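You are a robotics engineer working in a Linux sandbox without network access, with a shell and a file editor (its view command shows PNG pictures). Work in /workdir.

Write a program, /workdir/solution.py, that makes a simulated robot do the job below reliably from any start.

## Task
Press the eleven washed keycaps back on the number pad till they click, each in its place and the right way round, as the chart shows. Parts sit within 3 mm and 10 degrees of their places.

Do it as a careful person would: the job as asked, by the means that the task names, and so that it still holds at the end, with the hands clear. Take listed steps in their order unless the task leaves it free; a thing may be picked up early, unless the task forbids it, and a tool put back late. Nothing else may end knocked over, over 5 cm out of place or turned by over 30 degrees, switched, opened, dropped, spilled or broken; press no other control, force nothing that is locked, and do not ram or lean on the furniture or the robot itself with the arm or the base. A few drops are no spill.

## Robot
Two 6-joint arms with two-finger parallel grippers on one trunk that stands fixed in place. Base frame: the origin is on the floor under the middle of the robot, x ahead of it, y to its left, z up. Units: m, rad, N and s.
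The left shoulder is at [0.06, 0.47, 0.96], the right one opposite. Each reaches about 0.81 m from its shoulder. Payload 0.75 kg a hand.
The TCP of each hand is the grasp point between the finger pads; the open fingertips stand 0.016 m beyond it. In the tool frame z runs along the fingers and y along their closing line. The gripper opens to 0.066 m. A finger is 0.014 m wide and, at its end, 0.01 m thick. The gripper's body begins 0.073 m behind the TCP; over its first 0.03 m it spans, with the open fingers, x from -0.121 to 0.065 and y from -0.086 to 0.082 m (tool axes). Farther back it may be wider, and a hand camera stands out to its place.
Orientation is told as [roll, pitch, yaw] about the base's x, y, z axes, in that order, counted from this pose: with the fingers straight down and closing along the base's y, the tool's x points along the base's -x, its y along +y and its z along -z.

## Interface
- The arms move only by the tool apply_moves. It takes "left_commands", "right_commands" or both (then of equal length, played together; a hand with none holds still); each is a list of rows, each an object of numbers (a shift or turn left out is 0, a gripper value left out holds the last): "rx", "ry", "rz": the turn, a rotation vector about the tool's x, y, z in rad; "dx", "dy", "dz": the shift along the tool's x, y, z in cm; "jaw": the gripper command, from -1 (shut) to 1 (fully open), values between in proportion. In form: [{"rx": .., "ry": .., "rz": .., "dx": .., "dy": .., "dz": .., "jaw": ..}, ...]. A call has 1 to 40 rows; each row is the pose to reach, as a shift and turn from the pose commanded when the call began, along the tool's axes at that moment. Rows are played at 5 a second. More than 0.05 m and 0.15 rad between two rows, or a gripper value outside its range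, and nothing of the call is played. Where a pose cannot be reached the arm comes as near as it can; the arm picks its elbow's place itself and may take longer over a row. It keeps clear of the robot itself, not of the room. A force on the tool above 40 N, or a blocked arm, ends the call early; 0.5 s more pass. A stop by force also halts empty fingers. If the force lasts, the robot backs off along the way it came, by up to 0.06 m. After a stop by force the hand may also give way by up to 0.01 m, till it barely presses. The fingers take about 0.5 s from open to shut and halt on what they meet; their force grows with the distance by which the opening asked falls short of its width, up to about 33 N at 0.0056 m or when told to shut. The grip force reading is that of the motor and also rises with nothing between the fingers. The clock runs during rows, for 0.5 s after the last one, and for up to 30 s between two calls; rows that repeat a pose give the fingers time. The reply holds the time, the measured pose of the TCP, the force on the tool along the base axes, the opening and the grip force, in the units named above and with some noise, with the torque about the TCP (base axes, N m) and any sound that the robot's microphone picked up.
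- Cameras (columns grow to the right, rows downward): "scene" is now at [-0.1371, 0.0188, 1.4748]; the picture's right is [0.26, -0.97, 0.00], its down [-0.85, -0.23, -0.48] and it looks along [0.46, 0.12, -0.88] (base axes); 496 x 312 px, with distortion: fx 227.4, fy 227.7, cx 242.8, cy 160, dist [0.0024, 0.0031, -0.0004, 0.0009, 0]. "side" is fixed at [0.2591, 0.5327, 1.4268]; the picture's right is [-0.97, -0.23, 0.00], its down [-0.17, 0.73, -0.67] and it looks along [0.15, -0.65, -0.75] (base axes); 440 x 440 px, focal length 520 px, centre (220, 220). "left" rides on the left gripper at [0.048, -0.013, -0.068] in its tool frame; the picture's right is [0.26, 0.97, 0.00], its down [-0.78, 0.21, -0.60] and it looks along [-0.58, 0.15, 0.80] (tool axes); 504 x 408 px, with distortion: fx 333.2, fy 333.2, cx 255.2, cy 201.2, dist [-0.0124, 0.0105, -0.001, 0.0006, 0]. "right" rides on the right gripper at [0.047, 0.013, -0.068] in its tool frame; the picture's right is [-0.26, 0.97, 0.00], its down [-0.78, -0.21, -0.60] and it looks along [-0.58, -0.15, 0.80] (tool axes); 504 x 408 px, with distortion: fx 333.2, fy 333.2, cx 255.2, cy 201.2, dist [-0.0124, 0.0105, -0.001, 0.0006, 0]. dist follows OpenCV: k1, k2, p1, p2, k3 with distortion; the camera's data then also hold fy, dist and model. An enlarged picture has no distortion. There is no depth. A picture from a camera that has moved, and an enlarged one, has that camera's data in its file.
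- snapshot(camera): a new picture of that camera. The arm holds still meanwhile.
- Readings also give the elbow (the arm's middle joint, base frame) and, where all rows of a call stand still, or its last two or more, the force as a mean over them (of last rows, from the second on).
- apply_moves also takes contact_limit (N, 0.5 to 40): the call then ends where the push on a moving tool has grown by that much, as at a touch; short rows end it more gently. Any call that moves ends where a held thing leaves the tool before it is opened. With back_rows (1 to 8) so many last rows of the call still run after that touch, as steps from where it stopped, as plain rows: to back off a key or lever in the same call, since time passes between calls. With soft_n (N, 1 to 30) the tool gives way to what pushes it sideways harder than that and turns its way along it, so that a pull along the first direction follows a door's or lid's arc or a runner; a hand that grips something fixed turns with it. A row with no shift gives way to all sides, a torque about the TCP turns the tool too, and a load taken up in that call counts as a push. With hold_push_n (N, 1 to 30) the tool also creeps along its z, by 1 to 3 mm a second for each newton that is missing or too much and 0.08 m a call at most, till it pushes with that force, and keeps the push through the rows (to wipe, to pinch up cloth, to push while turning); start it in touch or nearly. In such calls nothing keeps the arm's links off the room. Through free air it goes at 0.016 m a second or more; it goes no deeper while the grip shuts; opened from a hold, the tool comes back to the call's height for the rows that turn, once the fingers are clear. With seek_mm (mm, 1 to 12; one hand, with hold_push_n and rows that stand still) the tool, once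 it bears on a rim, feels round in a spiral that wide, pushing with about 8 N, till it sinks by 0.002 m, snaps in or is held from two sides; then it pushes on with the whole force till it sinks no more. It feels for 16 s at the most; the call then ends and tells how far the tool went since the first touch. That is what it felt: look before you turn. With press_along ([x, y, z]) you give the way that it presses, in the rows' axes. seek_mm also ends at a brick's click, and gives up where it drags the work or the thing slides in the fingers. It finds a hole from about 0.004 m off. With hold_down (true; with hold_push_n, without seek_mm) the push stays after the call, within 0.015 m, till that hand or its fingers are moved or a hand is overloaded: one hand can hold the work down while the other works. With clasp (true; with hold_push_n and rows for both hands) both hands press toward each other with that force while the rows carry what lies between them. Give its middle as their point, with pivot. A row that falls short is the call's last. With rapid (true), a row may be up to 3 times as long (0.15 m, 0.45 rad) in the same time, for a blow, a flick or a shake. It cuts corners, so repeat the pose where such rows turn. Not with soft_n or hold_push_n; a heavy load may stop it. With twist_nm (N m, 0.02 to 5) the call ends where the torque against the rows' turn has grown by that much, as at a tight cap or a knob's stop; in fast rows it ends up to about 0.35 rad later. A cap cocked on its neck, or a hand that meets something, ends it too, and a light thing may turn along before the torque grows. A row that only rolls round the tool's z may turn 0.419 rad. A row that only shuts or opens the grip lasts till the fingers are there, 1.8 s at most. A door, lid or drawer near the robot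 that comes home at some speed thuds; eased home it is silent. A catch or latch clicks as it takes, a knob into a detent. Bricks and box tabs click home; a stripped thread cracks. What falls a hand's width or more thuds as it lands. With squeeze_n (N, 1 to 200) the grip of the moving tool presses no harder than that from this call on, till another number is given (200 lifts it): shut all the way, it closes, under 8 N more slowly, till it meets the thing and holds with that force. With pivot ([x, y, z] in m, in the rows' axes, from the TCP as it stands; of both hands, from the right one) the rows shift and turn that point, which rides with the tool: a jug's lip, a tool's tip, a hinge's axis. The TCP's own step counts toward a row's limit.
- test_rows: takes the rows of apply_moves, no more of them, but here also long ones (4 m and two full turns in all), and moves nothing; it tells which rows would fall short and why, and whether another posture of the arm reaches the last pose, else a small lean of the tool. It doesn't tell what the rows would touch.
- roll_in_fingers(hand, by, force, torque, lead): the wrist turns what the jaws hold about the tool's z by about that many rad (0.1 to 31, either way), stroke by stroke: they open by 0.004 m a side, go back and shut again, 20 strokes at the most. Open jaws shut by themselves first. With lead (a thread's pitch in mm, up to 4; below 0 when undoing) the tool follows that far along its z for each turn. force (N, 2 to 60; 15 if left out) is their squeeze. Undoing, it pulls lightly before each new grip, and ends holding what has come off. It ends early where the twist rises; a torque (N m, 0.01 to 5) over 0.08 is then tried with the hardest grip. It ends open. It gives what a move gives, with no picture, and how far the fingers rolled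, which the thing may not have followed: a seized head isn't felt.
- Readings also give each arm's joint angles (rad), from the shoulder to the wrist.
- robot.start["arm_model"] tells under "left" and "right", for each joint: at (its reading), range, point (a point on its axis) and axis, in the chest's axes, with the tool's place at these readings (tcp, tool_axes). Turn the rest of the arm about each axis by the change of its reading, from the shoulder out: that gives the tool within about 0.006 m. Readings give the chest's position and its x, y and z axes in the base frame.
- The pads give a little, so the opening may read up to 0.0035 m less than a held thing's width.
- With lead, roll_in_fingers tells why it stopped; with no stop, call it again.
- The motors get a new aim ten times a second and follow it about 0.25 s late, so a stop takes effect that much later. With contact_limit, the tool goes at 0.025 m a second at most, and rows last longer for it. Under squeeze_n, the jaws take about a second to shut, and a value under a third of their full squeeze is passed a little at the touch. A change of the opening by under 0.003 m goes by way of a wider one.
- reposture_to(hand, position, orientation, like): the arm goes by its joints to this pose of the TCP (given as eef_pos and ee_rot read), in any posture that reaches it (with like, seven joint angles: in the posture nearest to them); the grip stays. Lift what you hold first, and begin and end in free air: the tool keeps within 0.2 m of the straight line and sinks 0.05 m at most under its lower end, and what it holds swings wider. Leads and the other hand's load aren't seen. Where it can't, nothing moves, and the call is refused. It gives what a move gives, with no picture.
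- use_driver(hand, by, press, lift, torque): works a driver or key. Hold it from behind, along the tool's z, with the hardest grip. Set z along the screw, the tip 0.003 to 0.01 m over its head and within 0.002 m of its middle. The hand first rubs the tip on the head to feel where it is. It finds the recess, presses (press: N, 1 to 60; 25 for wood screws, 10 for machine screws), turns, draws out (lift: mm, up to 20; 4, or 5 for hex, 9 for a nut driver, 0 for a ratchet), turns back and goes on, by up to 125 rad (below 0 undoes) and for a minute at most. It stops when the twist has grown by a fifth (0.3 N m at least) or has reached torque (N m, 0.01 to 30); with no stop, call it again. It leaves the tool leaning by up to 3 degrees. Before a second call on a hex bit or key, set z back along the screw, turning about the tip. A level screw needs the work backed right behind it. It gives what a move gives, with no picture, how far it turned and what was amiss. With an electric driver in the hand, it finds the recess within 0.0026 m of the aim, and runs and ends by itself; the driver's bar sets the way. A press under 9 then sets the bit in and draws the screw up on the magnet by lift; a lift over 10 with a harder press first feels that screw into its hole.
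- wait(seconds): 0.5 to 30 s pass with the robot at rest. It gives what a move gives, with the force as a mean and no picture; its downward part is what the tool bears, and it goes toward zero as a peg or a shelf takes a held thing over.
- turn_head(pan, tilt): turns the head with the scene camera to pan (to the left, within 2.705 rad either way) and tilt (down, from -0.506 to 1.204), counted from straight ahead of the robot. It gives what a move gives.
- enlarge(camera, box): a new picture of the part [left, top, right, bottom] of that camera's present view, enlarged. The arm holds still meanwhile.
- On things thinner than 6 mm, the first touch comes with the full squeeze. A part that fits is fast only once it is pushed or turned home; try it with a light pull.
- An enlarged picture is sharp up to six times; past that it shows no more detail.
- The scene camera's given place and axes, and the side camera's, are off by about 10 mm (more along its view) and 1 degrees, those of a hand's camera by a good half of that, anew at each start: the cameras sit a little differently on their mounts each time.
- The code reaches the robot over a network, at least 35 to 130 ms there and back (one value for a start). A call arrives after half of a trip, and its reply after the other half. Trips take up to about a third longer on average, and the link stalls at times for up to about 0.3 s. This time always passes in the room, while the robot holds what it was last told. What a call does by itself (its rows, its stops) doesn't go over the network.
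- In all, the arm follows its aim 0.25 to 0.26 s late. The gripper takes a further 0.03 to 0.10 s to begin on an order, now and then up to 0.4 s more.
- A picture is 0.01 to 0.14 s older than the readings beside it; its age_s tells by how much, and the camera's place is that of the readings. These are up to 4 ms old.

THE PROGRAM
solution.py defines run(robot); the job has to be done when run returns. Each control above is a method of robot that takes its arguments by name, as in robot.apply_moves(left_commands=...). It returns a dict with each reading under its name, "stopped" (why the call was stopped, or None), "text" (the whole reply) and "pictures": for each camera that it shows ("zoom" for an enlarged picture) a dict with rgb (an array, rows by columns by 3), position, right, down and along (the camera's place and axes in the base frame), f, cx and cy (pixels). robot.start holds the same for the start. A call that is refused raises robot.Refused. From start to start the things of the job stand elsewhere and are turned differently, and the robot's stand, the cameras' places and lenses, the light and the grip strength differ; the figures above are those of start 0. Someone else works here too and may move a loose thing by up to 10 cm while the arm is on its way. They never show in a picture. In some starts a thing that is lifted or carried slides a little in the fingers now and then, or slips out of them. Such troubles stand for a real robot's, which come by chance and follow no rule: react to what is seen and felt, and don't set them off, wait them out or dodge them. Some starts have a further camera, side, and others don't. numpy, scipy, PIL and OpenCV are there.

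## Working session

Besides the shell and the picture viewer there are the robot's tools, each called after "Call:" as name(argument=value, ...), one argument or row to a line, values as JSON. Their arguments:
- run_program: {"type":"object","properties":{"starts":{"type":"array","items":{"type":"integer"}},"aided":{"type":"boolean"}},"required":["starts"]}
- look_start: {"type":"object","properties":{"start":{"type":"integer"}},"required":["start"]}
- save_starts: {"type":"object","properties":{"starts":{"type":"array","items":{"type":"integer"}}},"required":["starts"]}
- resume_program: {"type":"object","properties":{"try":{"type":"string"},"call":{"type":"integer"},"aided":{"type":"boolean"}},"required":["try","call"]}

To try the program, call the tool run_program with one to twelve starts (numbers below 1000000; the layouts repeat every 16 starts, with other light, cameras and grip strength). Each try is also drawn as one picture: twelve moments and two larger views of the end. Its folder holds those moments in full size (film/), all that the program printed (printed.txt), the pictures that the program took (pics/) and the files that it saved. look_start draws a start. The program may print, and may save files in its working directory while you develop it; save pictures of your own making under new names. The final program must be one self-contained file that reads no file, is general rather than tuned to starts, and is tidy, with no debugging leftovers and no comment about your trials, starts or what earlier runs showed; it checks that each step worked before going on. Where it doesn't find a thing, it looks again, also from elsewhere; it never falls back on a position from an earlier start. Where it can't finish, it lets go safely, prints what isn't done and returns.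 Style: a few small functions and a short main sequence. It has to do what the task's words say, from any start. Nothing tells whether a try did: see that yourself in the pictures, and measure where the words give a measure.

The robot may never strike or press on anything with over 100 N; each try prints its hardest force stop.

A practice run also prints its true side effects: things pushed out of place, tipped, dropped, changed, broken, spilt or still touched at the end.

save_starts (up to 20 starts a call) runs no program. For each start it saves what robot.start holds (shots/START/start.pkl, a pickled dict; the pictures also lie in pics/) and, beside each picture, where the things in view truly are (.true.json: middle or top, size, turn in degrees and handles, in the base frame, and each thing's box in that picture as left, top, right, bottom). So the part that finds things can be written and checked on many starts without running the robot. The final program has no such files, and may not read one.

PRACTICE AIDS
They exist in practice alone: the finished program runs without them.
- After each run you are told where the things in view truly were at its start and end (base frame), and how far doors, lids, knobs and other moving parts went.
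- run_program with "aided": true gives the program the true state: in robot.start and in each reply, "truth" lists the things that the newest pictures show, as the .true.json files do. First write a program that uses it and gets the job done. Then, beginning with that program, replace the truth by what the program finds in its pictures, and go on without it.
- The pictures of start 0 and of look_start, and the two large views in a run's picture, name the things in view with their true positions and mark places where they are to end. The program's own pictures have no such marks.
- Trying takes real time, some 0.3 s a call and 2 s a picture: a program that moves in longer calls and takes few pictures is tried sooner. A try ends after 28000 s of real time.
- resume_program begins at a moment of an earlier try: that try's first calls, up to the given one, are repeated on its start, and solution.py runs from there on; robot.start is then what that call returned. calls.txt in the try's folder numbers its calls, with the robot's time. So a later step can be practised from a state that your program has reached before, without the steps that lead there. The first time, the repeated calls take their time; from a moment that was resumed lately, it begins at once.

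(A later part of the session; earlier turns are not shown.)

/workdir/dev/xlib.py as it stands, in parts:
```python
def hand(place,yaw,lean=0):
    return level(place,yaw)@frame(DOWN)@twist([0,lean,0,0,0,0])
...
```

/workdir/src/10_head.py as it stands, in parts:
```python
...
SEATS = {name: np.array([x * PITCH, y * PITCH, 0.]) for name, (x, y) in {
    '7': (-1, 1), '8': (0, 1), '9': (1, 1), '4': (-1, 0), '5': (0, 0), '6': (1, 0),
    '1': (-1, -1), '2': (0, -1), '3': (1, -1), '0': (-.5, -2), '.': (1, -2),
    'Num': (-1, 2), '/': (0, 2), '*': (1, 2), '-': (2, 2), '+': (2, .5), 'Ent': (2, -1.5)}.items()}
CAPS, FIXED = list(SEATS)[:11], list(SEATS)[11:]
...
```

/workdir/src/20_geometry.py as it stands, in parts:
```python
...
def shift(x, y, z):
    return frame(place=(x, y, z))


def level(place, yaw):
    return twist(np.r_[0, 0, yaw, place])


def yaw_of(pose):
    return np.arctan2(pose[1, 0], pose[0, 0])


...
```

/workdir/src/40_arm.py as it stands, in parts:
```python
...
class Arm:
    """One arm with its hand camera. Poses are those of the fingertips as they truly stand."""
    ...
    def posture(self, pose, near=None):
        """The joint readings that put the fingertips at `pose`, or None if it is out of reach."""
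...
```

Call:
run_program(
  starts=[7,8],
  aided=true,
)

```text
start 7: the program ran to its end; ended at 497 s after 432 calls; force stops 4, the hardest at 45 N; side effects: key six on the floor; picture: runs/017_start7/film.png
truly, at the start (base frame, m): number pad middle [0.374, -0.084, 0.754], turned -94.0 degrees; nine keycap middle [0.4, 0.077, 0.746], turned -97.0 degrees; eight keycap middle [0.325, 0.068, 0.746], turned -68.0 degrees; seven keycap middle [0.481, -0.091, 0.746], turned -126.0 degrees; six keycap middle [0.315, -0.248, 0.746], turned 119.0 degrees; five keycap middle [0.259, -0.013, 0.746], turned -2.0 degrees; four keycap middle [0.261, -0.062, 0.746], turned -121.0 degrees; three keycap middle [0.301, 0.158, 0.746], turned 177.0 degrees; two keycap middle [0.26, -0.17, 0.746], turned -74.0 degrees; one keycap middle [0.468, -0.02, 0.746], turned -58.0 degrees; point keycap middle [0.45, 0.088, 0.746], turned 165.0 degrees; zero keycap middle [0.47, -0.162, 0.746], turned -106.0 degrees; small gold heatsink middle [0.418, 0.19, 0.747], turned -82.0 degrees; new memory stick middle [0.32, 0.28, 0.763], turned -90.0 degrees; new clock cell middle [0.383, 0.264, 0.758], turned -90.0 degrees; new memory stick middle [0.28, 0.28, 0.763], turned -90.0 degrees
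truly, at the end (base frame, m): number pad middle [0.374, -0.084, 0.754], turned -94.0 degrees; nine keycap middle [0.4, 0.077, 0.746], turned -97.0 degrees; eight keycap middle [0.325, 0.068, 0.746], turned -68.0 degrees; seven keycap middle [0.532, -0.175, 0.746], turned -97.0 degrees; six keycap middle [0.709, -0.326, 0.006], turned 22.0 degrees; five keycap middle [0.259, -0.013, 0.746], turned -2.0 degrees; four keycap middle [0.261, -0.062, 0.746], turned -121.0 degrees; three keycap middle [0.301, 0.158, 0.746], turned 177.0 degrees; two keycap middle [0.26, -0.17, 0.746], turned -74.0 degrees; one keycap middle [0.468, -0.02, 0.746], turned -58.0 degrees; point keycap middle [0.45, 0.088, 0.746], turned 165.0 degrees; zero keycap middle [0.47, -0.162, 0.746], turned -106.0 degrees; new memory stick middle [0.28, 0.28, 0.763], turned -90.0 degrees; new memory stick middle [0.32, 0.28, 0.763], turned -90.0 degrees; red graphics card middle [0.44, 0.323, 0.786], turned -90.0 degrees; new clock cell middle [0.383, 0.264, 0.758], turned -90.0 degrees
8.5 p0 r3 w16.5 f4.0] 12s
11 d6.5 s33.0 7 t246 [0.99 x-0.6 z-7.5 p0 r-1 w15.2 f23.0] up[0.99 x-0.7 z-7.5 p0 r-1 w15.2 f22.9] go[0.99 x-0.7 z-7.5 p0 r-1 w15.2 f22.8] go[0.99 x-0.6 z-7.5 p0 r-1 w15.1 f22.4] dn[1.00 x-0.6 z-7.5 p0 r-1 w15.1 f22.6] 11s
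12 d9.5 s1.5 7 t267 [1.00 x-0.2 z-12.2 p-0 r-0 w17.6 f6.6] up[0.99 x-0.2 z-12.2 p-0 r0 w17.7 f2.6] go[0.99 x-0.1 z-12.2 p-0 r0 w17.7 f2.9] go[0.99 x-0.1 z-12.2 p-0 r0 w17.7 f2.8] dn[1.00 x-0.1 z-12.2 p-0 r-0 w17.7 f2.4] 11s
13 d9.5 s10.0 7 t295 [1.00 x0.9 z-10.6 p-0 r0 w16.8 f8.8] up[0.99 x0.8 z-10.6 p-1 r0 w16.5 f8.9] go[0.99 x0.8 z-10.6 p-1 r0 w16.5 f8.8] go[0.99 x0.9 z-10.6 p-1 r0 w16.5 f8.5] dn[1.00 x0.9 z-10.6 p-1 r0 w16.5 f8.7] 11s
14 d6.5 s4.0 7 t315 [1.00 x0.7 z-7.9 p0 r-0 w16.0 f3.3] up[0.99 x0.7 z-8.0 p-0 r-0 w16.0 f3.0] go[0.99 x0.8 z-8.0 p-0 r-0 w16.0 f3.5] go[0.99 x0.8 z-8.0 p-0 r-1 w16.0 f3.0] dn[1.00 x0.8 z-7.9 p-0 r-0 w16.0 f2.9] 11s
15 d9.5 s33.0 7 t335 [1.00 x-0.9 z-10.0 p0 r2 w16.4 f23.0] up[0.99 x-1.0 z-10.0 p0 r2 w16.4 f22.8] go[0.99 x-0.9 z-10.1 p0 r2 w16.3 f23.0] go[0.99 x-0.9 z-9.9 p0 r2 w16.3 f23.0] dn[1.00 x-0.9 z-10.0 p0 r2 w16.3 f23.0] 11s
16 d6.5 s1.5 7 t363 [0.99 x1.7 z-4.9 p-0 r-1 w14.6 f9.1] up[0.99 x1.7 z-4.9 p-0 r-1 w14.9 f2.4] go[0.99 x1.8 z-4.4 p-1 r2 w14.7 f2.2] go[0.99 x1.9 z-4.4 p-1 r2 w14.7 f2.4] dn[0.99 x1.9 z-4.4 p-1 r2 w14.7 f2.1] 11s
17 d6.5 s10.0 7 t391 [0.99 x0.2 z-6.7 p-0 r0 w14.9 f8.9] up[0.99 x0.3 z-6.7 p-0 r0 w14.9 f8.3] go[0.99 x0.3 z-6.7 p-0 r0 w14.9 f8.5] go[0.99 x0.3 z-6.7 p-0 r0 w14.9 f8.6] dn[0.99 x0.4 z-6.7 p-0 r0 w14.9 f8.3] 11s
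18 d9.5 s4.0 7 t415 [0.99 x-0.1 z-9.6 p-0 r-0 w16.7 f4.7] up[0.99 x-0.1 z-9.7 p-0 r-0 w16.7 f5.0] go[0.99 x-0.1 z-9.3 p-0 r1 w16.6 f4.8] go[0.99 x-0.1 z-9.3 p-0 r1 w16.6 f4.3] dn[0.99 x-0.1 z-9.5 p-0 r0 w16.4 f4.7] 11s
19 d6.5 s33.0 7 t441 [0.99 x-1.6 z-7.1 p0 r-1 w15.1 f22.8] up[0.99 x-1.6 z-7.1 p0 r-1 w15.1 f23.3] LOST stopped in row 9 (righ t454.7 at [ 519. -157.  772.] -> (array([ 532., -175.,  746.]), 0, -97.0)
20 d9.5 s1.5 7 t456  LOST stopped in row 5 (righ t470.8 at [ 534. -160.  774.] -> (array([ 532., -175.,  746.]), 0, -97.0)
21 d9.5 s10.0 7 t472  LOST stopped in row 4 (righ t477.8 at [ 545. -167.  784.] -> (array([ 532., -175.,  746.]), 0, -97.0)
22 d6.5 s4.0 7 t479  LOST stopped in row 4 (righ t484.3 at [ 542. -165.  781.] -> (array([ 532., -175.,  746.]), 0, -97.0)
23 d9.5 s33.0 7 t486  LOST stopped in row 4 (righ t489.6 at [ 538. -164.  780.] -> (array([ 532., -175.,  746.]), 0, -97.0)
calls 432 pictures 166 cpu 67

start 8: the program ran to its end; ended at 602 s after 505 calls; force stops 0; side effects: none; picture: runs/017_start8/film.png
truly, at the start (base frame, m): number pad middle [0.348, -0.07, 0.754], turned -94.0 degrees; nine keycap middle [0.494, -0.005, 0.746], turned 107.0 degrees; eight keycap middle [0.371, 0.203, 0.746], turned 24.0 degrees; seven keycap middle [0.37, -0.169, 0.746], turned -100.0 degrees; six keycap middle [0.275, -0.195, 0.746], turned -54.0 degrees; five keycap middle [0.452, -0.005, 0.746], turned 82.0 degrees; four keycap middle [0.323, -0.177, 0.746], turned -55.0 degrees; three keycap middle [0.294, 0.157, 0.746], turned 131.0 degrees; two keycap middle [0.283, -0.256, 0.746], turned -14.0 degrees; one keycap middle [0.383, 0.065, 0.746], turned 147.0 degrees; point keycap middle [0.426, 0.114, 0.746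], turned -109.0 degrees; zero keycap middle [0.496, -0.113, 0.746], turned 124.0 degrees; key layout chart middle [0.647, -0.044, 0.873], turned -89.0 degrees; new memory stick middle [0.28, 0.28, 0.763], turned -90.0 degrees; new memory stick middle [0.32, 0.28, 0.763], turned -90.0 degrees; small gold heatsink middle [0.418, 0.19, 0.747], turned -82.0 degrees
truly, at the end (base frame, m): number pad middle [0.348, -0.07, 0.754], turned -94.0 degrees; nine keycap middle [0.494, -0.005, 0.746], turned 107.0 degrees; eight keycap middle [0.371, 0.203, 0.746], turned 24.0 degrees; seven keycap middle [0.355, -0.167, 0.748], turned 88.0 degrees; six keycap middle [0.275, -0.195, 0.746], turned -54.0 degrees; five keycap middle [0.452, -0.005, 0.746], turned 82.0 degrees; four keycap middle [0.332, -0.176, 0.746], turned -57.0 degrees; three keycap middle [0.294, 0.157, 0.746], turned 131.0 degrees; two keycap middle [0.283, -0.256, 0.746], turned -14.0 degrees; one keycap middle [0.383, 0.065, 0.746], turned 147.0 degrees; point keycap middle [0.426, 0.114, 0.746], turned -109.0 degrees; zero keycap middle [0.496, -0.113, 0.746], turned 124.0 degrees; new memory stick middle [0.28, 0.28, 0.763], turned -90.0 degrees; new memory stick middle [0.32, 0.28, 0.763], turned -90.0 degrees; red graphics card middle [0.44, 0.323, 0.786], turned -90.0 degrees; new clock cell middle [0.383, 0.264, 0.758], turned -90.0 degrees
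1.00 x-0.5 z-9.1 p-1 r-10 w16.8 f3.7] dn[1.00 x-0.7 z-9.5 p-1 r-6 w16.8 f3.7] 11s
13 d9.5 s10.0 4 t349 [0.99 x1.4 z-11.1 p-2 r2 w16.5 f8.0] up[0.99 x1.3 z-11.0 p-1 r2 w16.5 f9.0] go[0.99 x1.4 z-11.0 p-1 r2 w16.5 f8.4] go[0.99 x1.3 z-10.9 p-1 r2 w16.5 f8.6] dn[0.99 x1.4 z-11.0 p-2 r2 w16.5 f9.0] 11s
14 d6.5 s4.0 4 t371 [1.00 x0.6 z-6.9 p-1 r1 w15.9 f2.6] up[0.99 x0.6 z-6.8 p-0 r1 w15.9 f2.9] go[0.99 x0.6 z-5.6 p-0 r-7 w15.6 f2.8] go[0.99 x0.5 z-5.5 p-0 r-7 w15.6 f2.5] dn[0.99 x0.8 z-5.4 p-0 r1 w14.9 f4.0] 12s
15 d9.5 s33.0 4 t391 [1.00 x0.4 z-9.1 p-1 r-1 w15.1 f31.1] up[0.99 x0.4 z-9.1 p-1 r-2 w15.1 f30.3] go[0.99 x0.5 z-9.2 p-1 r-2 w15.1 f30.3] go[0.99 x0.5 z-9.2 p-1 r-2 w15.1 f31.2] dn[1.00 x0.5 z-9.2 p-1 r-2 w15.1 f31.1] 11s
16 d6.5 s1.5 4 t411 [0.99 x0.9 z-7.1 p-1 r3 w15.1 f11.5] up[0.99 x0.9 z-7.1 p-1 r3 w15.6 f4.1] go[0.96 x1.1 z-6.4 p-1 r9 w15.5 f3.4] go[0.96 x1.1 z-6.4 p-1 r9 w15.5 f3.4] dn[0.96 x1.0 z-6.4 p-2 r8 w15.5 f2.8] 14s
17 d6.5 s10.0 4 t432 [1.00 x0.7 z-7.1 p-1 r2 w15.1 f8.7] up[0.99 x0.8 z-7.2 p-1 r1 w15.1 f9.2] go[0.94 x0.8 z-5.5 p-1 r11 w15.0 f8.6] go[0.94 x0.7 z-5.3 p-1 r11 w15.0 f8.5] dn[0.97 x0.9 z-5.9 p-1 r9 w15.0 f8.0] 14s
18 d9.5 s4.0 4 t456 [0.99 x2.2 z-9.8 p-1 r1 w16.5 f4.4] up[0.99 x2.3 z-9.9 p-2 r0 w16.5 f5.0] go[0.99 x2.3 z-9.9 p-2 r1 w16.5 f4.3] go[0.99 x2.3 z-9.9 p-2 r0 w16.5 f4.4] dn[0.99 x2.3 z-9.9 p-1 r0 w16.5 f4.7] 11s
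19 d6.5 s33.0 4 t477 [1.00 x1.9 z-6.6 p-1 r1 w14.3 f31.0] up[0.99 x1.9 z-6.5 p-1 r1 w14.3 f30.6] go[0.99 x1.8 z-6.5 p-1 r1 w14.3 f31.4] go[0.99 x1.8 z-6.5 p-1 r1 w14.3 f30.5] dn[0.99 x2.0 z-6.7 p-1 r1 w14.3 f31.3] 11s
20 d9.5 s1.5 4 t503 [0.99 x1.3 z-10.5 p-1 r2 w16.9 f1.8] up[0.99 x1.3 z-10.5 p-1 r2 w16.9 f1.9] go[0.98 x1.4 z-9.4 p-2 r9 w16.7 f0.9] go[0.98 x1.4 z-9.2 p-1 r9 w16.7 f1.6] dn[0.98 x1.3 z-9.1 p-1 r10 w16.7 f1.4] 15s
21 d9.5 s10.0 4 t528 [0.99 x-0.3 z-9.7 p0 r-0 w16.4 f8.6] up[0.99 x-0.4 z-9.6 p-0 r-0 w16.2 f8.5] go[0.99 x-0.3 z-9.6 p-0 r-0 w16.2 f8.8] go[0.99 x-0.3 z-9.7 p-0 r-0 w16.2 f8.1] dn[0.99 x-0.2 z-9.8 p-0 r-0 w16.2 f8.6] 11s
22 d6.5 s4.0 4 t546 [0.99 x0.3 z-6.0 p-1 r2 w15.3 f3.5] up[0.99 x0.4 z-6.2 p-1 r2 w15.3 f3.4] go[0.99 x0.4 z-6.1 p-1 r2 w15.3 f3.8] go[0.99 x0.4 z-6.2 p-1 r2 w15.3 f3.6] dn[0.99 x0.5 z-6.2 p-1 r2 w15.3 f4.0] 11s
23 d9.5 s33.0 4 t574 [0.98 x-0.1 z-11.7 p-2 r2 w16.3 f31.0] up[0.98 x0.1 z-12.0 p-2 r2 w16.3 f31.0] go[0.98 x0.1 z-11.9 p-2 r2 w16.3 f30.8] go[0.98 x0.1 z-12.1 p-2 r2 w16.3 f30.8] dn[0.97 x-0.0 z-11.8 p-2 r2 w16.3 f30.6] 14s
calls 505 pictures 194 cpu 102
```

```bash
cd /workdir; cut -c1-260 runs/017_start7/printed.txt | head -12; echo; cut -c1-260 runs/017_start8/printed.txt | head -14; grep -n "stopped" runs/017_start7/calls.txt | cut -c1-200 | head
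```

```text
0 d6.5 s1.5 6 t28 [1.00 x-0.2 z-6.5 p-0 r-0 w15.6 f1.6] up[0.99 x-0.2 z-6.6 p-0 r-1 w15.6 f2.2] go[0.99 x-0.2 z-5.2 p-0 r-9 w15.8 f1.6] go[0.99 x-0.3 z-5.1 p-0 r-9 w15.8 f1.6] dn[1.00 x-0.2 z-6.1 p0 r-2 w16.0 f1.6] 11s
1 d6.5 s10.0 6 t51 [1.00 x0.8 z-7.1 p-0 r-1 w15.8 f8.8] up[0.99 x0.8 z-7.1 p-0 r-1 w15.3 f8.8] go[0.99 x0.8 z-7.2 p-0 r-1 w15.3 f8.5] go[0.99 x0.9 z-7.2 p-0 r-1 w15.3 f8.7] dn[1.00 x0.8 z-7.2 p-0 r-1 w15.3 f8.9] 11s
2 d9.5 s4.0 6 t69 [1.00 x-0.9 z-9.1 p-0 r0 w16.4 f8.9] up[0.99 x-0.9 z-9.0 p-0 r0 w16.6 f4.6] go[1.00 x-0.9 z-9.1 p-0 r-0 w16.6 f4.7] go[0.99 x-0.9 z-9.1 p-0 r-0 w16.6 f5.0] dn[1.00 x-0.9 z-9.1 p-0 r0 w16.6 f4.8] 11s
3 d6.5 s33.0 6 t87 [1.00 x0.5 z-7.1 p-0 r1 w15.1 f22.8] up[0.99 x0.5 z-7.0 p-0 r1 w15.1 f22.4] go[0.99 x0.5 z-7.0 p-0 r1 w15.1 f22.9] go[0.99 x0.5 z-7.1 p-0 r1 w15.1 f23.2] dn[1.00 x0.5 z-7.1 p-0 r1 w15.1 f23.8] 12s
4 d9.5 s1.5 6 t106 [1.00 x-0.5 z-9.8 p-0 r1 w16.7 f3.9] up[0.99 x-0.4 z-9.5 p-0 r3 w16.7 f2.6] go[0.99 x-0.5 z-9.3 p-0 r4 w16.7 f2.4] go[0.99 x-0.5 z-9.3 p-0 r4 w16.7 f2.2] dn[1.00 x-0.5 z-9.3 p-0 r4 w16.7 f2.4] 11s
5 d9.5 s10.0 6 t124 [1.00 x0.4 z-10.6 p-0 r-1 w16.8 f8.3] up[0.99 x0.4 z-10.7 p-0 r-1 w16.7 f8.8] go[0.99 x0.5 z-9.9 p-0 r-6 w16.7 f9.2] go[0.99 x0.4 z-9.9 p-0 r-6 w16.7 f8.9] dn[0.99 x0.4 z-9.9 p-0 r-5 w16.7 f9.2] 11s
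6 d6.5 s4.0 6 t142 [1.00 x-0.3 z-7.0 p-0 r0 w15.7 f5.6] up[0.99 x-0.3 z-7.0 p-0 r-0 w15.7 f5.4] go[0.99 x-0.3 z-7.1 p-0 r-0 w15.7 f5.7] go[0.99 x-0.2 z-5.7 p-1 r0 w15.2 f4.6] dn[0.99 x-0.3 z-5.5 p-1 r0 w15.2 f4.7] 11s
7 d9.5 s33.0 6 t160 [1.00 x-0.1 z-9.6 p-0 r-2 w16.0 f23.2] up[0.99 x-0.0 z-9.8 p-0 r-2 w16.0 f23.1] go[0.99 x0.0 z-9.8 p-0 r-2 w16.0 f23.3] LOST stopped in row 9 (righ t173.7 at [ 320. -272.  776.] -> (array([ 709., -326.,    6.]), 180, 22.0)
8 d6.5 s1.5 7 t175 [0.99 x0.3 z-6.8 p-0 r-1 w15.8 f2.7] up[1.00 x0.3 z-6.8 p-0 r-1 w15.8 f2.5] go[1.00 x0.3 z-5.5 p-0 r-9 w15.7 f2.9] LOST stopped in row 5 (righ t195.5 at [ 487. -124.  787.] -> (array([ 493., -119.,  746.]), 0, -103.0)
9 d6.5 s10.0 7 t197 [0.99 x-1.2 z-5.4 p-0 r1 w15.1 f5.5] up[0.99 x-1.3 z-5.3 p-0 r1 w14.9 f8.9] go[0.98 x-1.2 z-4.6 p0 r6 w14.8 f8.5] go[0.97 x-1.1 z-4.7 p-0 r7 w14.8 f9.0] dn[0.98 x-1.1 z-4.6 p-0 r6 w14.8 f8.8] 15s
10 d9.5 s4.0 7 t223 [1.00 x-0.6 z-9.5 p0 r-1 w16.6 f5.1] up[0.99 x-0.6 z-9.4 p0 r-1 w16.6 f4.7] go[0.99 x-0.6 z-8.6 p0 r3 w16.5 f4.6] go[0.99 x-0.6 z-8.5 p0 r4 w16.5 f3.6] dn[0.99 x-0.6 z-8.5 p0 r3 w16.5 f4.0] 12s
11 d6.5 s33.0 7 t246 [0.99 x-0.6 z-7.5 p0 r-1 w15.2 f23.0] up[0.99 x-0.7 z-7.5 p0 r-1 w15.2 f22.9] go[0.99 x-0.7 z-7.5 p0 r-1 w15.2 f22.8] go[0.99 x-0.6 z-7.5 p0 r-1 w15.1 f22.4] dn[1.00 x-0.6 z-7.5 p0 r-1 w15.1 f22.6] 11s

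0 d6.5 s1.5 7 t29 [0.99 x0.6 z-6.7 p0 r0 w15.1 f11.6] up[0.99 x0.6 z-6.6 p0 r1 w15.4 f3.7] go[0.99 x0.6 z-6.6 p0 r1 w15.4 f3.7] go[0.99 x0.6 z-6.6 p0 r1 w15.4 f3.9] dn[0.99 x0.7 z-6.6 p0 r0 w15.4 f3.8] 11s
1 d6.5 s10.0 7 t59 [0.99 x0.2 z-6.6 p-0 r0 w15.4 f5.7] up[0.97 x0.3 z-6.1 p-1 r5 w15.1 f8.0] go[0.97 x0.3 z-6.0 p-1 r5 w15.1 f7.7] go[0.97 x0.4 z-6.0 p-1 r5 w15.1 f7.8] dn[0.94 x0.6 z-6.4 p-1 r6 w15.1 f7.9] 16s
2 d9.5 s4.0 7 t86 [1.00 x0.4 z-8.9 p0 r0 w16.5 f4.4] up[1.00 x0.4 z-8.9 p0 r1 w16.5 f5.2] go[0.99 x0.4 z-8.8 p0 r2 w16.5 f4.6] go[0.91 x1.1 z-8.6 p-1 r9 w16.6 f4.3] dn[0.99 x0.4 z-8.5 p-0 r3 w16.6 f4.1] 12s
3 d6.5 s33.0 7 t114 [1.00 x0.6 z-6.9 p0 r-1 w14.6 f30.7] up[0.99 x0.6 z-6.8 p0 r-1 w14.6 f31.2] go[0.99 x0.5 z-6.6 p1 r-1 w14.6 f30.2] go[0.99 x0.5 z-6.7 p1 r-1 w14.6 f31.1] dn[0.99 x0.6 z-6.7 p1 r-1 w14.6 f30.5] 11s
4 d9.5 s1.5 7 t133 [1.00 x-0.3 z-10.2 p0 r0 w16.4 f11.8] up[1.00 x-0.3 z-10.2 p0 r0 w16.5 f3.9] go[1.00 x-0.3 z-10.2 p0 r0 w16.5 f3.5] go[1.00 x-0.2 z-10.2 p0 r0 w16.5 f3.7] dn[1.00 x-0.2 z-10.2 p0 r0 w16.5 f4.1] 11s
5 d9.5 s10.0 7 t156 [1.00 x1.0 z-9.7 p0 r0 w16.6 f8.7] up[1.00 x1.0 z-9.7 p0 r0 w16.6 f8.4] go[1.00 x1.0 z-9.6 p0 r0 w16.6 f8.5] go[1.00 x1.0 z-9.6 p0 r0 w16.6 f8.6] dn[1.00 x1.0 z-9.6 p0 r0 w16.6 f8.3] 11s
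6 d6.5 s4.0 7 t180 [0.99 x1.3 z-6.5 p0 r0 w15.0 f4.7] up[0.99 x1.4 z-6.7 p0 r0 w15.6 f4.1] go[0.94 x1.8 z-5.6 p-1 r11 w15.5 f4.2] go[0.94 x1.8 z-5.6 p-1 r12 w15.5 f3.7] dn[0.98 x1.5 z-6.0 p-0 r6 w15.5 f3.5] 15s
7 d9.5 s33.0 7 t203 [0.99 x-0.6 z-8.7 p-1 r4 w15.5 f31.3] up[0.98 x-0.5 z-8.8 p-1 r4 w15.5 f30.7] go[0.98 x-0.6 z-8.6 p-2 r4 w15.4 f30.7] go[0.98 x-0.6 z-8.6 p-2 r4 w15.4 f31.1] dn[0.98 x-0.6 z-8.6 p-2 r4 w15.4 f31.5] 16s
8 d6.5 s1.5 7 t226 [0.99 x-0.2 z-7.1 p0 r0 w15.7 f2.3] up[0.99 x-0.2 z-7.1 p0 r-0 w15.8 f2.5] go[1.00 x-0.2 z-7.1 p0 r0 w15.7 f2.5] go[1.00 x-0.2 z-7.2 p0 r-0 w15.7 f1.4] dn[0.99 x-0.2 z-7.1 p0 r-0 w15.7 f1.9] 11s
9 d6.5 s10.0 7 t248 [0.99 x-0.0 z-6.0 p0 r1 w15.0 f8.4] up[0.99 x-0.1 z-5.9 p0 r1 w15.0 f8.3] go[0.98 x0.4 z-4.9 p-1 r11 w14.7 f10.1] go[0.98 x0.4 z-4.8 p-1 r11 w14.7 f9.1] dn[0.98 x0.3 z-4.8 p-1 r11 w14.7 f9.3] 15s
10 d9.5 s4.0 7 t272 [1.00 x-0.4 z-10.6 p0 r1 w16.7 f4.1] up[1.00 x-0.3 z-10.6 p0 r1 w16.7 f3.8] go[1.00 x-0.3 z-10.6 p0 r1 w16.7 f3.7] go[1.00 x-0.3 z-10.6 p0 r1 w16.7 f3.7] dn[1.00 x-0.3 z-10.6 p0 r1 w16.7 f4.1] 11s
11 d6.5 s33.0 7 t299 [0.99 x0.1 z-5.5 p-0 r-2 w14.1 f30.8] up[0.98 x0.2 z-5.6 p-1 r-2 w14.1 f30.8] LOST stopped in row 8 (righ t316.4 at [ 386. -210.  774.] -> (array([ 355., -167.,  748.]), 100, 88.0)
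12 d9.5 s1.5 4 t318 [0.99 x-0.6 z-10.5 p-0 r-0 w16.8 f6.1] up[0.99 x-0.5 z-10.7 p-1 r-0 w16.9 f3.6] go[0.99 x-0.4 z-9.3 p-1 r-10 w16.8 f3.5] go[1.00 x-0.5 z-9.1 p-1 r-10 w16.8 f3.7] dn[1.00 x-0.7 z-9.5 p-1 r-6 w16.8 f3.7] 11s
13 d9.5 s10.0 4 t349 [0.99 x1.4 z-11.1 p-2 r2 w16.5 f8.0] up[0.99 x1.3 z-11.0 p-1 r2 w16.5 f9.0] go[0.99 x1.4 z-11.0 p-1 r2 w16.5 f8.4] go[0.99 x1.3 z-10.9 p-1 r2 w16.5 f8.6] dn[0.99 x1.4 z-11.0 p-2 r2 w16.5 f9.0] 11s
```

```bash
cd /workdir; cat > dev/r1.py <<'EOF'
import sys,glob,pickle,json; sys.path.insert(0,'dev')
for f in sorted(glob.glob('src/[1-5]*.py')): exec(open(f).read())
exec(open('dev/xlib.py').read())
NAMES=dict(zip('0123456789.','zero one two three four five six seven eight nine point'.split()),pad='number')
class R: pass
def things(s):
    T={}
    for f in glob.glob(f'shots/{s}/pics/*.true.json'):
        for t in json.load(open(f)): T[t['name'].split()[0]]=t
    return T
def true(t,name):
    T=level(np.array(t['centre'])*[1e3,1e3,0]+[0,0,t['foot_top_z'][1]*1e3],np.radians(t['yaw']))
    return T@shift(-9.5,-3,0) if name=='pad' else T
def need(a,T,k):
    for L in (0,10,20,30,40,50):
        q=a.posture(shift(0,0,25)@T@hand((0,0,-9),k*np.pi/2,-np.radians(L)))
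        if q is not None and q[2]>.45 and abs(q[5])<2.9: return L
    return 99
if __name__=='__main__':
  for s in range(16):
    r=R(); r.start=pickle.load(open(f'shots/{s}/start.pkl','rb')); arms=[Arm(r,x) for x in('left','right')]; T=things(s); P=true(T['number'],'pad'); out=''
    for n in CAPS:
        if NAMES[n] not in T: out+=' %s:?'%n; continue
        C=true(T[NAMES[n]],n); S=P@shift(*SEATS[n]); ks=(1,3) if n=='0' and 0 else range(4)
        N=np.array([[[need(a,X,k) for k in ks] for a in arms] for X in (C,S)])
        out+=' %s:%d/%d/%d'%(n,N[0].min(),N[1].min(),N.max(0).min())
    print(s,P[:2,3].round(),out)
  print(arms[0].limits, arms[0].points,arms[0].axes,arms[0].rest)
EOF
ls shots/0/pics; python3 -c "
import json;d=json.load(open('/workdir/shots/0/pics/000_scene.true.json'));print(type(d),str(d)[:400])"; python3 dev/r1.py
```

```text
000_left.json
000_left.png
000_left.true.json
000_right.json
000_right.png
000_right.true.json
000_scene.json
000_scene.png
000_scene.true.json
000_side.json
000_side.png
000_side.true.json
<class 'dict'> {'time_s': 0.0, 'things': [{'name': 'number pad', 'centre': [0.416, -0.018, 0.754], 'size': [0.092, 0.12, 0.029], 'yaw': -87.0, 'tilt': 0, 'foot_top_z': [0.74, 0.769], 'box': [274, 120, 301, 149]}, {'name': 'nine keycap', 'centre': [0.398, 0.062, 0.746], 'size': [0.018, 0.018, 0.012], 'yaw': -115.0, 'tilt': 0, 'foot_top_z': [0.74, 0.751], 'box': [264, 132, 270, 137]}, {'name': 'eight keycap', 'cenTraceback (most recent call last):
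  File "/workdir/dev/r1.py", line 21, in <module>
    r=R(); r.start=pickle.load(open(f'shots/{s}/start.pkl','rb')); arms=[Arm(r,x) for x in('left','right')]; T=things(s); P=true(T['number'],'pad'); out=''
                                                                                                               ~~~~~~^^^
  File "/workdir/dev/r1.py", line 9, in things
    for t in json.load(open(f)): T[t['name'].split()[0]]=t
                                   ~^^^^^^^^
TypeError: string indices must be integers, not 'str'
```

```bash
cd /workdir; sed -i "s/json.load(open(f)): T/json.load(open(f))['things']: T/" dev/r1.py; python3 dev/r1.py
```

```text
0 [413.  -9.]  7:0/0/10 8:0/0/10 9:0/0/10 4:0/0/0 5:0/0/0 6:0/0/0 1:0/0/0 2:0/0/0 3:0/0/0 0:20/0/20 .:0/0/0
1 [510. -81.]  7:0/10/10 8:40/10/99 9:10/0/10 4:0/10/10 5:0/0/0 6:0/0/0 1:10/0/20 2:0/0/0 3:0/0/99 0:0/0/0 .:20/0/30
2 [377. -88.]  7:0/0/0 8:0/0/0 9:0/0/10 4:0/0/0 5:0/0/0 6:0/0/0 1:0/0/0 2:0/0/0 3:0/0/0 0:0/0/0 .:0/0/20
3 [348.  28.]  7:0/0/0 8:0/0/0 9:0/0/0 4:0/0/0 5:0/0/0 6:0/0/0 1:0/0/0 2:0/0/0 3:0/0/0 0:0/0/0 .:0/0/0
4 [380.  35.]  7:0/0/0 8:0/0/0 9:0/0/0 4:0/0/0 5:0/0/0 6:0/0/0 1:0/0/0 2:0/0/0 3:0/0/0 0:0/0/0 .:0/0/0
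5 [439. -29.]  7:0/10/10 8:0/0/10 9:0/0/20 4:0/0/0 5:0/0/10 6:0/0/0 1:0/0/10 2:0/0/0 3:0/0/20 0:0/0/0 .:0/0/20
6 [477.  93.]  7:0/0/0 8:0/0/0 9:0/0/0 4:0/0/0 5:0/0/0 6:0/0/0 1:0/0/0 2:0/0/30 3:0/0/0 0:30/0/99 .:0/0/0
7 [372. -74.]  7:0/0/0 8:0/0/0 9:0/0/20 4:0/0/0 5:0/0/0 6:0/0/0 1:10/0/10 2:0/0/0 3:0/0/20 0:0/0/0 .:0/0/10
8 [346. -60.]  7:0/0/0 8:0/0/10 9:20/0/20 4:0/0/0 5:10/0/10 6:0/0/0 1:0/0/0 2:0/0/0 3:0/0/10 0:0/0/0 .:0/0/0
9 [365.  40.]  7:0/0/0 8:0/0/0 9:0/0/0 4:0/0/0 5:0/0/0 6:0/0/0 1:10/0/10 2:0/0/0 3:0/0/0 0:0/0/0 .:0/0/0
10 [531. -17.]  7:0/30/30 8:0/30/30 9:99/20/99 4:0/20/30 5:0/20/20 6:0/20/20 1:0/20/20 2:0/20/20 3:0/10/30 0:20/10/99 .:0/10/99
11 [ 490. -159.]  7:0/0/0 8:10/0/30 9:10/0/10 4:0/0/0 5:0/0/0 6:0/0/0 1:0/0/0 2:0/0/0 3:0/0/20 0:0/0/0 .:10/0/99
12 [498.  -1.]  7:0/20/30 8:0/20/40 9:20/20/50 4:0/20/20 5:0/20/20 6:0/10/10 1:0/10/10 2:0/20/20 3:0/10/20 0:0/10/20 .:0/10/10
13 [415.  90.]  7:0/0/10 8:0/0/0 9:0/0/0 4:0/0/0 5:0/0/0 6:0/0/20 1:0/0/0 2:0/0/0 3:0/0/0 0:10/0/10 .:0/0/0
14 [417. 113.]  7:10/0/10 8:0/0/0 9:0/0/0 4:0/0/0 5:0/0/0 6:0/0/0 1:0/0/0 2:10/0/20 3:0/0/0 0:20/0/30 .:0/0/0
15 [363.  86.]  7:20/0/20 8:0/0/0 9:0/0/0 4:0/0/10 5:0/0/0 6:0/0/10 1:0/0/0 2:0/0/0 3:0/0/0 0:0/0/0 .:0/0/0
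[[-3.05433  3.05433]
 [-1.81514  1.22173]
 [ 0.03491  3.10669]
 [-3.05433  3.05433]
 [-1.8326   2.19911]
 [-3.05433  3.05433]] [[  59.812    470.024    911.9    ]
 [  59.812    470.024    960.     ]
 [ 174.93672  408.27004 1236.5    ]
 [ 350.6744   314.14032 1220.5    ]
 [ 438.49328  266.97544 1212.5    ]
 [ 436.59284  268.07468 1107.7    ]] [[ 0.00000000e+00  0.00000000e+00 -1.00000000e+00]
 [ 4.72434897e-01  8.81365570e-01  0.00000000e+00]
 [ 4.72434897e-01  8.81365570e-01  0.00000000e+00]
 [-8.78496062e-01  4.70952723e-01  8.03006894e-02]
 [ 4.72434887e-01  8.81365553e-01  1.99994652e-04]
 [ 1.89035418e-02 -1.03921001e-02  9.99767303e-01]] [ 4.92530e-01  2.45390e-01  1.40569e+00 -1.70000e-04  1.51198e+00
  4.89560e-01]
```

```bash
cd /workdir; cat > dev/r2.py <<'EOF'
exec(open('dev/r1.py').read().split("if __name__")[0])
np.set_printoptions(precision=2,suppress=True,linewidth=200)
for s,n in ((10,'9'),(1,'8'),(6,'0'),(12,'9'),(10,'0')):
    r=R(); r.start=pickle.load(open(f'shots/{s}/start.pkl','rb')); arms=[Arm(r,x) for x in('left','right')]; T=things(s); C=true(T[NAMES[n]],n)
    print(s,n,C[:3,3],np.degrees(yaw_of(C)).round(),T.get('key',{}).get('centre'),T.get('key',{}).get('size'),T.get('key',{}).get('yaw'),T.get('key',{}).get('tilt'))
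    for a in arms:
        d=C[:2,3]-a.points[1][:2]; print(' ',a.side,norm(d).round(),np.degrees(np.arctan2(d[1],d[0])).round())
        for k in range(4):
            o=''
            for L in (10,20,30,40,50,60):
                H=C@hand((0,0,-9),k*np.pi/2,-np.radians(L)); q=a.posture(H)
                if q is not None: o+=' %d:%s'%(L,q[[2,3,4]])
            if o: print('   ',k,np.degrees(np.arctan2(H[1,2],H[0,2])).round(),o)
EOF
python3 dev/r2.py
```

```text
10 9 [644.  74. 751.] 94.0 None None None None
  left 706.0 -34.0
  right 798.0 43.0
1 8 [597.  37. 751.] -78.0 None None None None
  left 690.0 -39.0
  right 738.0 43.0
6 0 [550. -17. 751.] 90.0 None None None None
  left 691.0 -45.0
  right 667.0 43.0
    0 90.0  50:[0.84 1.02 0.88]
    3 -0.0  40:[ 0.82 -0.74  0.85] 50:[ 0.95 -1.07  0.79] 60:[ 1.01 -1.38  0.82]
12 9 [596. 126. 751.] -4.0 None None None None
  left 637.0 -33.0
    0 -4.0  20:[ 0.83 -0.23  0.94] 30:[ 1.08 -0.46  0.68] 40:[ 1.25 -0.88  0.51] 50:[ 1.36 -1.44  0.49] 60:[ 1.43 -1.87  0.61]
  right 802.0 48.0
10 0 [ 622. -135.  751.] 150.0 None None None None
  left 826.0 -47.0
  right 654.0 31.0
    3 60.0  20:[0.6  0.21 1.05] 30:[0.93 0.43 0.75] 40:[1.13 0.8  0.56] 50:[1.25 1.32 0.51] 60:[1.32 1.78 0.6 ]
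```

```bash
cd /workdir; cat > dev/r3.py <<'EOF'
exec(open('dev/r1.py').read().split("if __name__")[0])
for s in range(16):
    T=things(s); c=np.array([T[v]['centre'][:2] for k,v in NAMES.items() if v in T])*1e3
    k=T.get('key'); print(s,'caps',c.min(0),c.max(0),k and (k['centre'],k['size'],k['yaw'],k['tilt'],k['foot_top_z']))
names={}
for s in (0,14):
  for f in glob.glob(f'shots/{s}/pics/*.true.json'):
    for t in json.load(open(f))['things']:
        if 'keycap' not in t['name']: names[(s,t['name'],tuple(t['centre']))]=(t['size'],t['yaw'],t['foot_top_z'])
for k,v in names.items(): print(k,v)
EOF
python3 dev/r3.py; grep -n "" runs/017_start7/calls.txt | tail -22 | cut -c1-220
```

```text
0 caps [ 301. -185.] [521. 198.] None
1 caps [ 425. -315.] [597.  87.] None
2 caps [ 261. -286.] [512.  88.] None
3 caps [ 246. -143.] [465. 189.] ([0.619, 0.119, 0.873], [0.36, 0.193, 0.265], -98.0, 0, [0.74, 1.005])
4 caps [ 259. -101.] [472. 227.] None
5 caps [ 357. -196.] [545. 196.] None
6 caps [ 360. -111.] [550. 358.] None
7 caps [ 259. -248.] [481. 158.] None
8 caps [ 275. -256.] [496. 203.] ([0.647, -0.044, 0.873], [0.36, 0.193, 0.265], -89.0, 0, [0.74, 1.005])
9 caps [ 248. -103.] [524. 197.] None
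10 caps [ 421. -197.] [644. 174.] None
11 caps [ 313. -301.] [558. 105.] None
12 caps [ 373. -189.] [596. 220.] None
13 caps [ 305. -119.] [554. 281.] None
14 caps [302. -28.] [528. 308.] None
15 caps [251. -99.] [504. 235.] None
(0, 'number pad', (0.416, -0.018, 0.754)) ([0.092, 0.12, 0.029], -87.0, [0.74, 0.769])
(0, 'new memory stick', (0.33, 0.33, 0.763)) ([0.133, 0.004, 0.03], -90.0, [0.748, 0.778])
(0, 'new memory stick', (0.37, 0.33, 0.763)) ([0.133, 0.004, 0.03], -90.0, [0.748, 0.778])
(0, 'small gold heatsink', (0.468, 0.24, 0.747)) ([0.028, 0.028, 0.014], -82.0, [0.74, 0.754])
(0, 'new clock cell', (0.433, 0.314, 0.758)) ([0.02, 0.003, 0.02], -90.0, [0.747, 0.769])
(14, 'number pad', (0.42, 0.104, 0.754)) ([0.092, 0.12, 0.029], -87.0, [0.74, 0.769])
(14, 'small gold heatsink', (0.468, 0.34, 0.747)) ([0.028, 0.028, 0.014], -82.0, [0.74, 0.754])
(14, 'new memory stick', (0.37, 0.43, 0.763)) ([0.133, 0.004, 0.03], -90.0, [0.748, 0.778])
(14, 'new memory stick', (0.33, 0.43, 0.763)) ([0.133, 0.004, 0.03], -90.0, [0.748, 0.778])
(14, 'new clock cell', (0.433, 0.414, 0.758)) ([0.02, 0.003, 0.02], -90.0, [0.747, 0.769])
411:411 470.8 s apply_moves
412:412 472.4 s apply_moves
413:413 472.5 s enlarge
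414:414 474.6 s apply_moves
415:415 474.7 s enlarge
416:416 476.6 s apply_moves
417:417 477.8 s apply_moves
418:418 479.3 s apply_moves
419:419 479.3 s enlarge
420:420 481.1 s apply_moves
421:421 481.1 s enlarge
422:422 483.1 s apply_moves
423:423 484.3 s apply_moves
424:424 486.0 s apply_moves
425:425 486.0 s enlarge
426:426 488.1 s apply_moves
427:427 488.2 s enlarge
428:428 489.6 s apply_moves
429:429 491.1 s apply_moves
430:430 491.2 s enlarge
431:431 493.0 s apply_moves
432:432 497.2 s apply_moves
```

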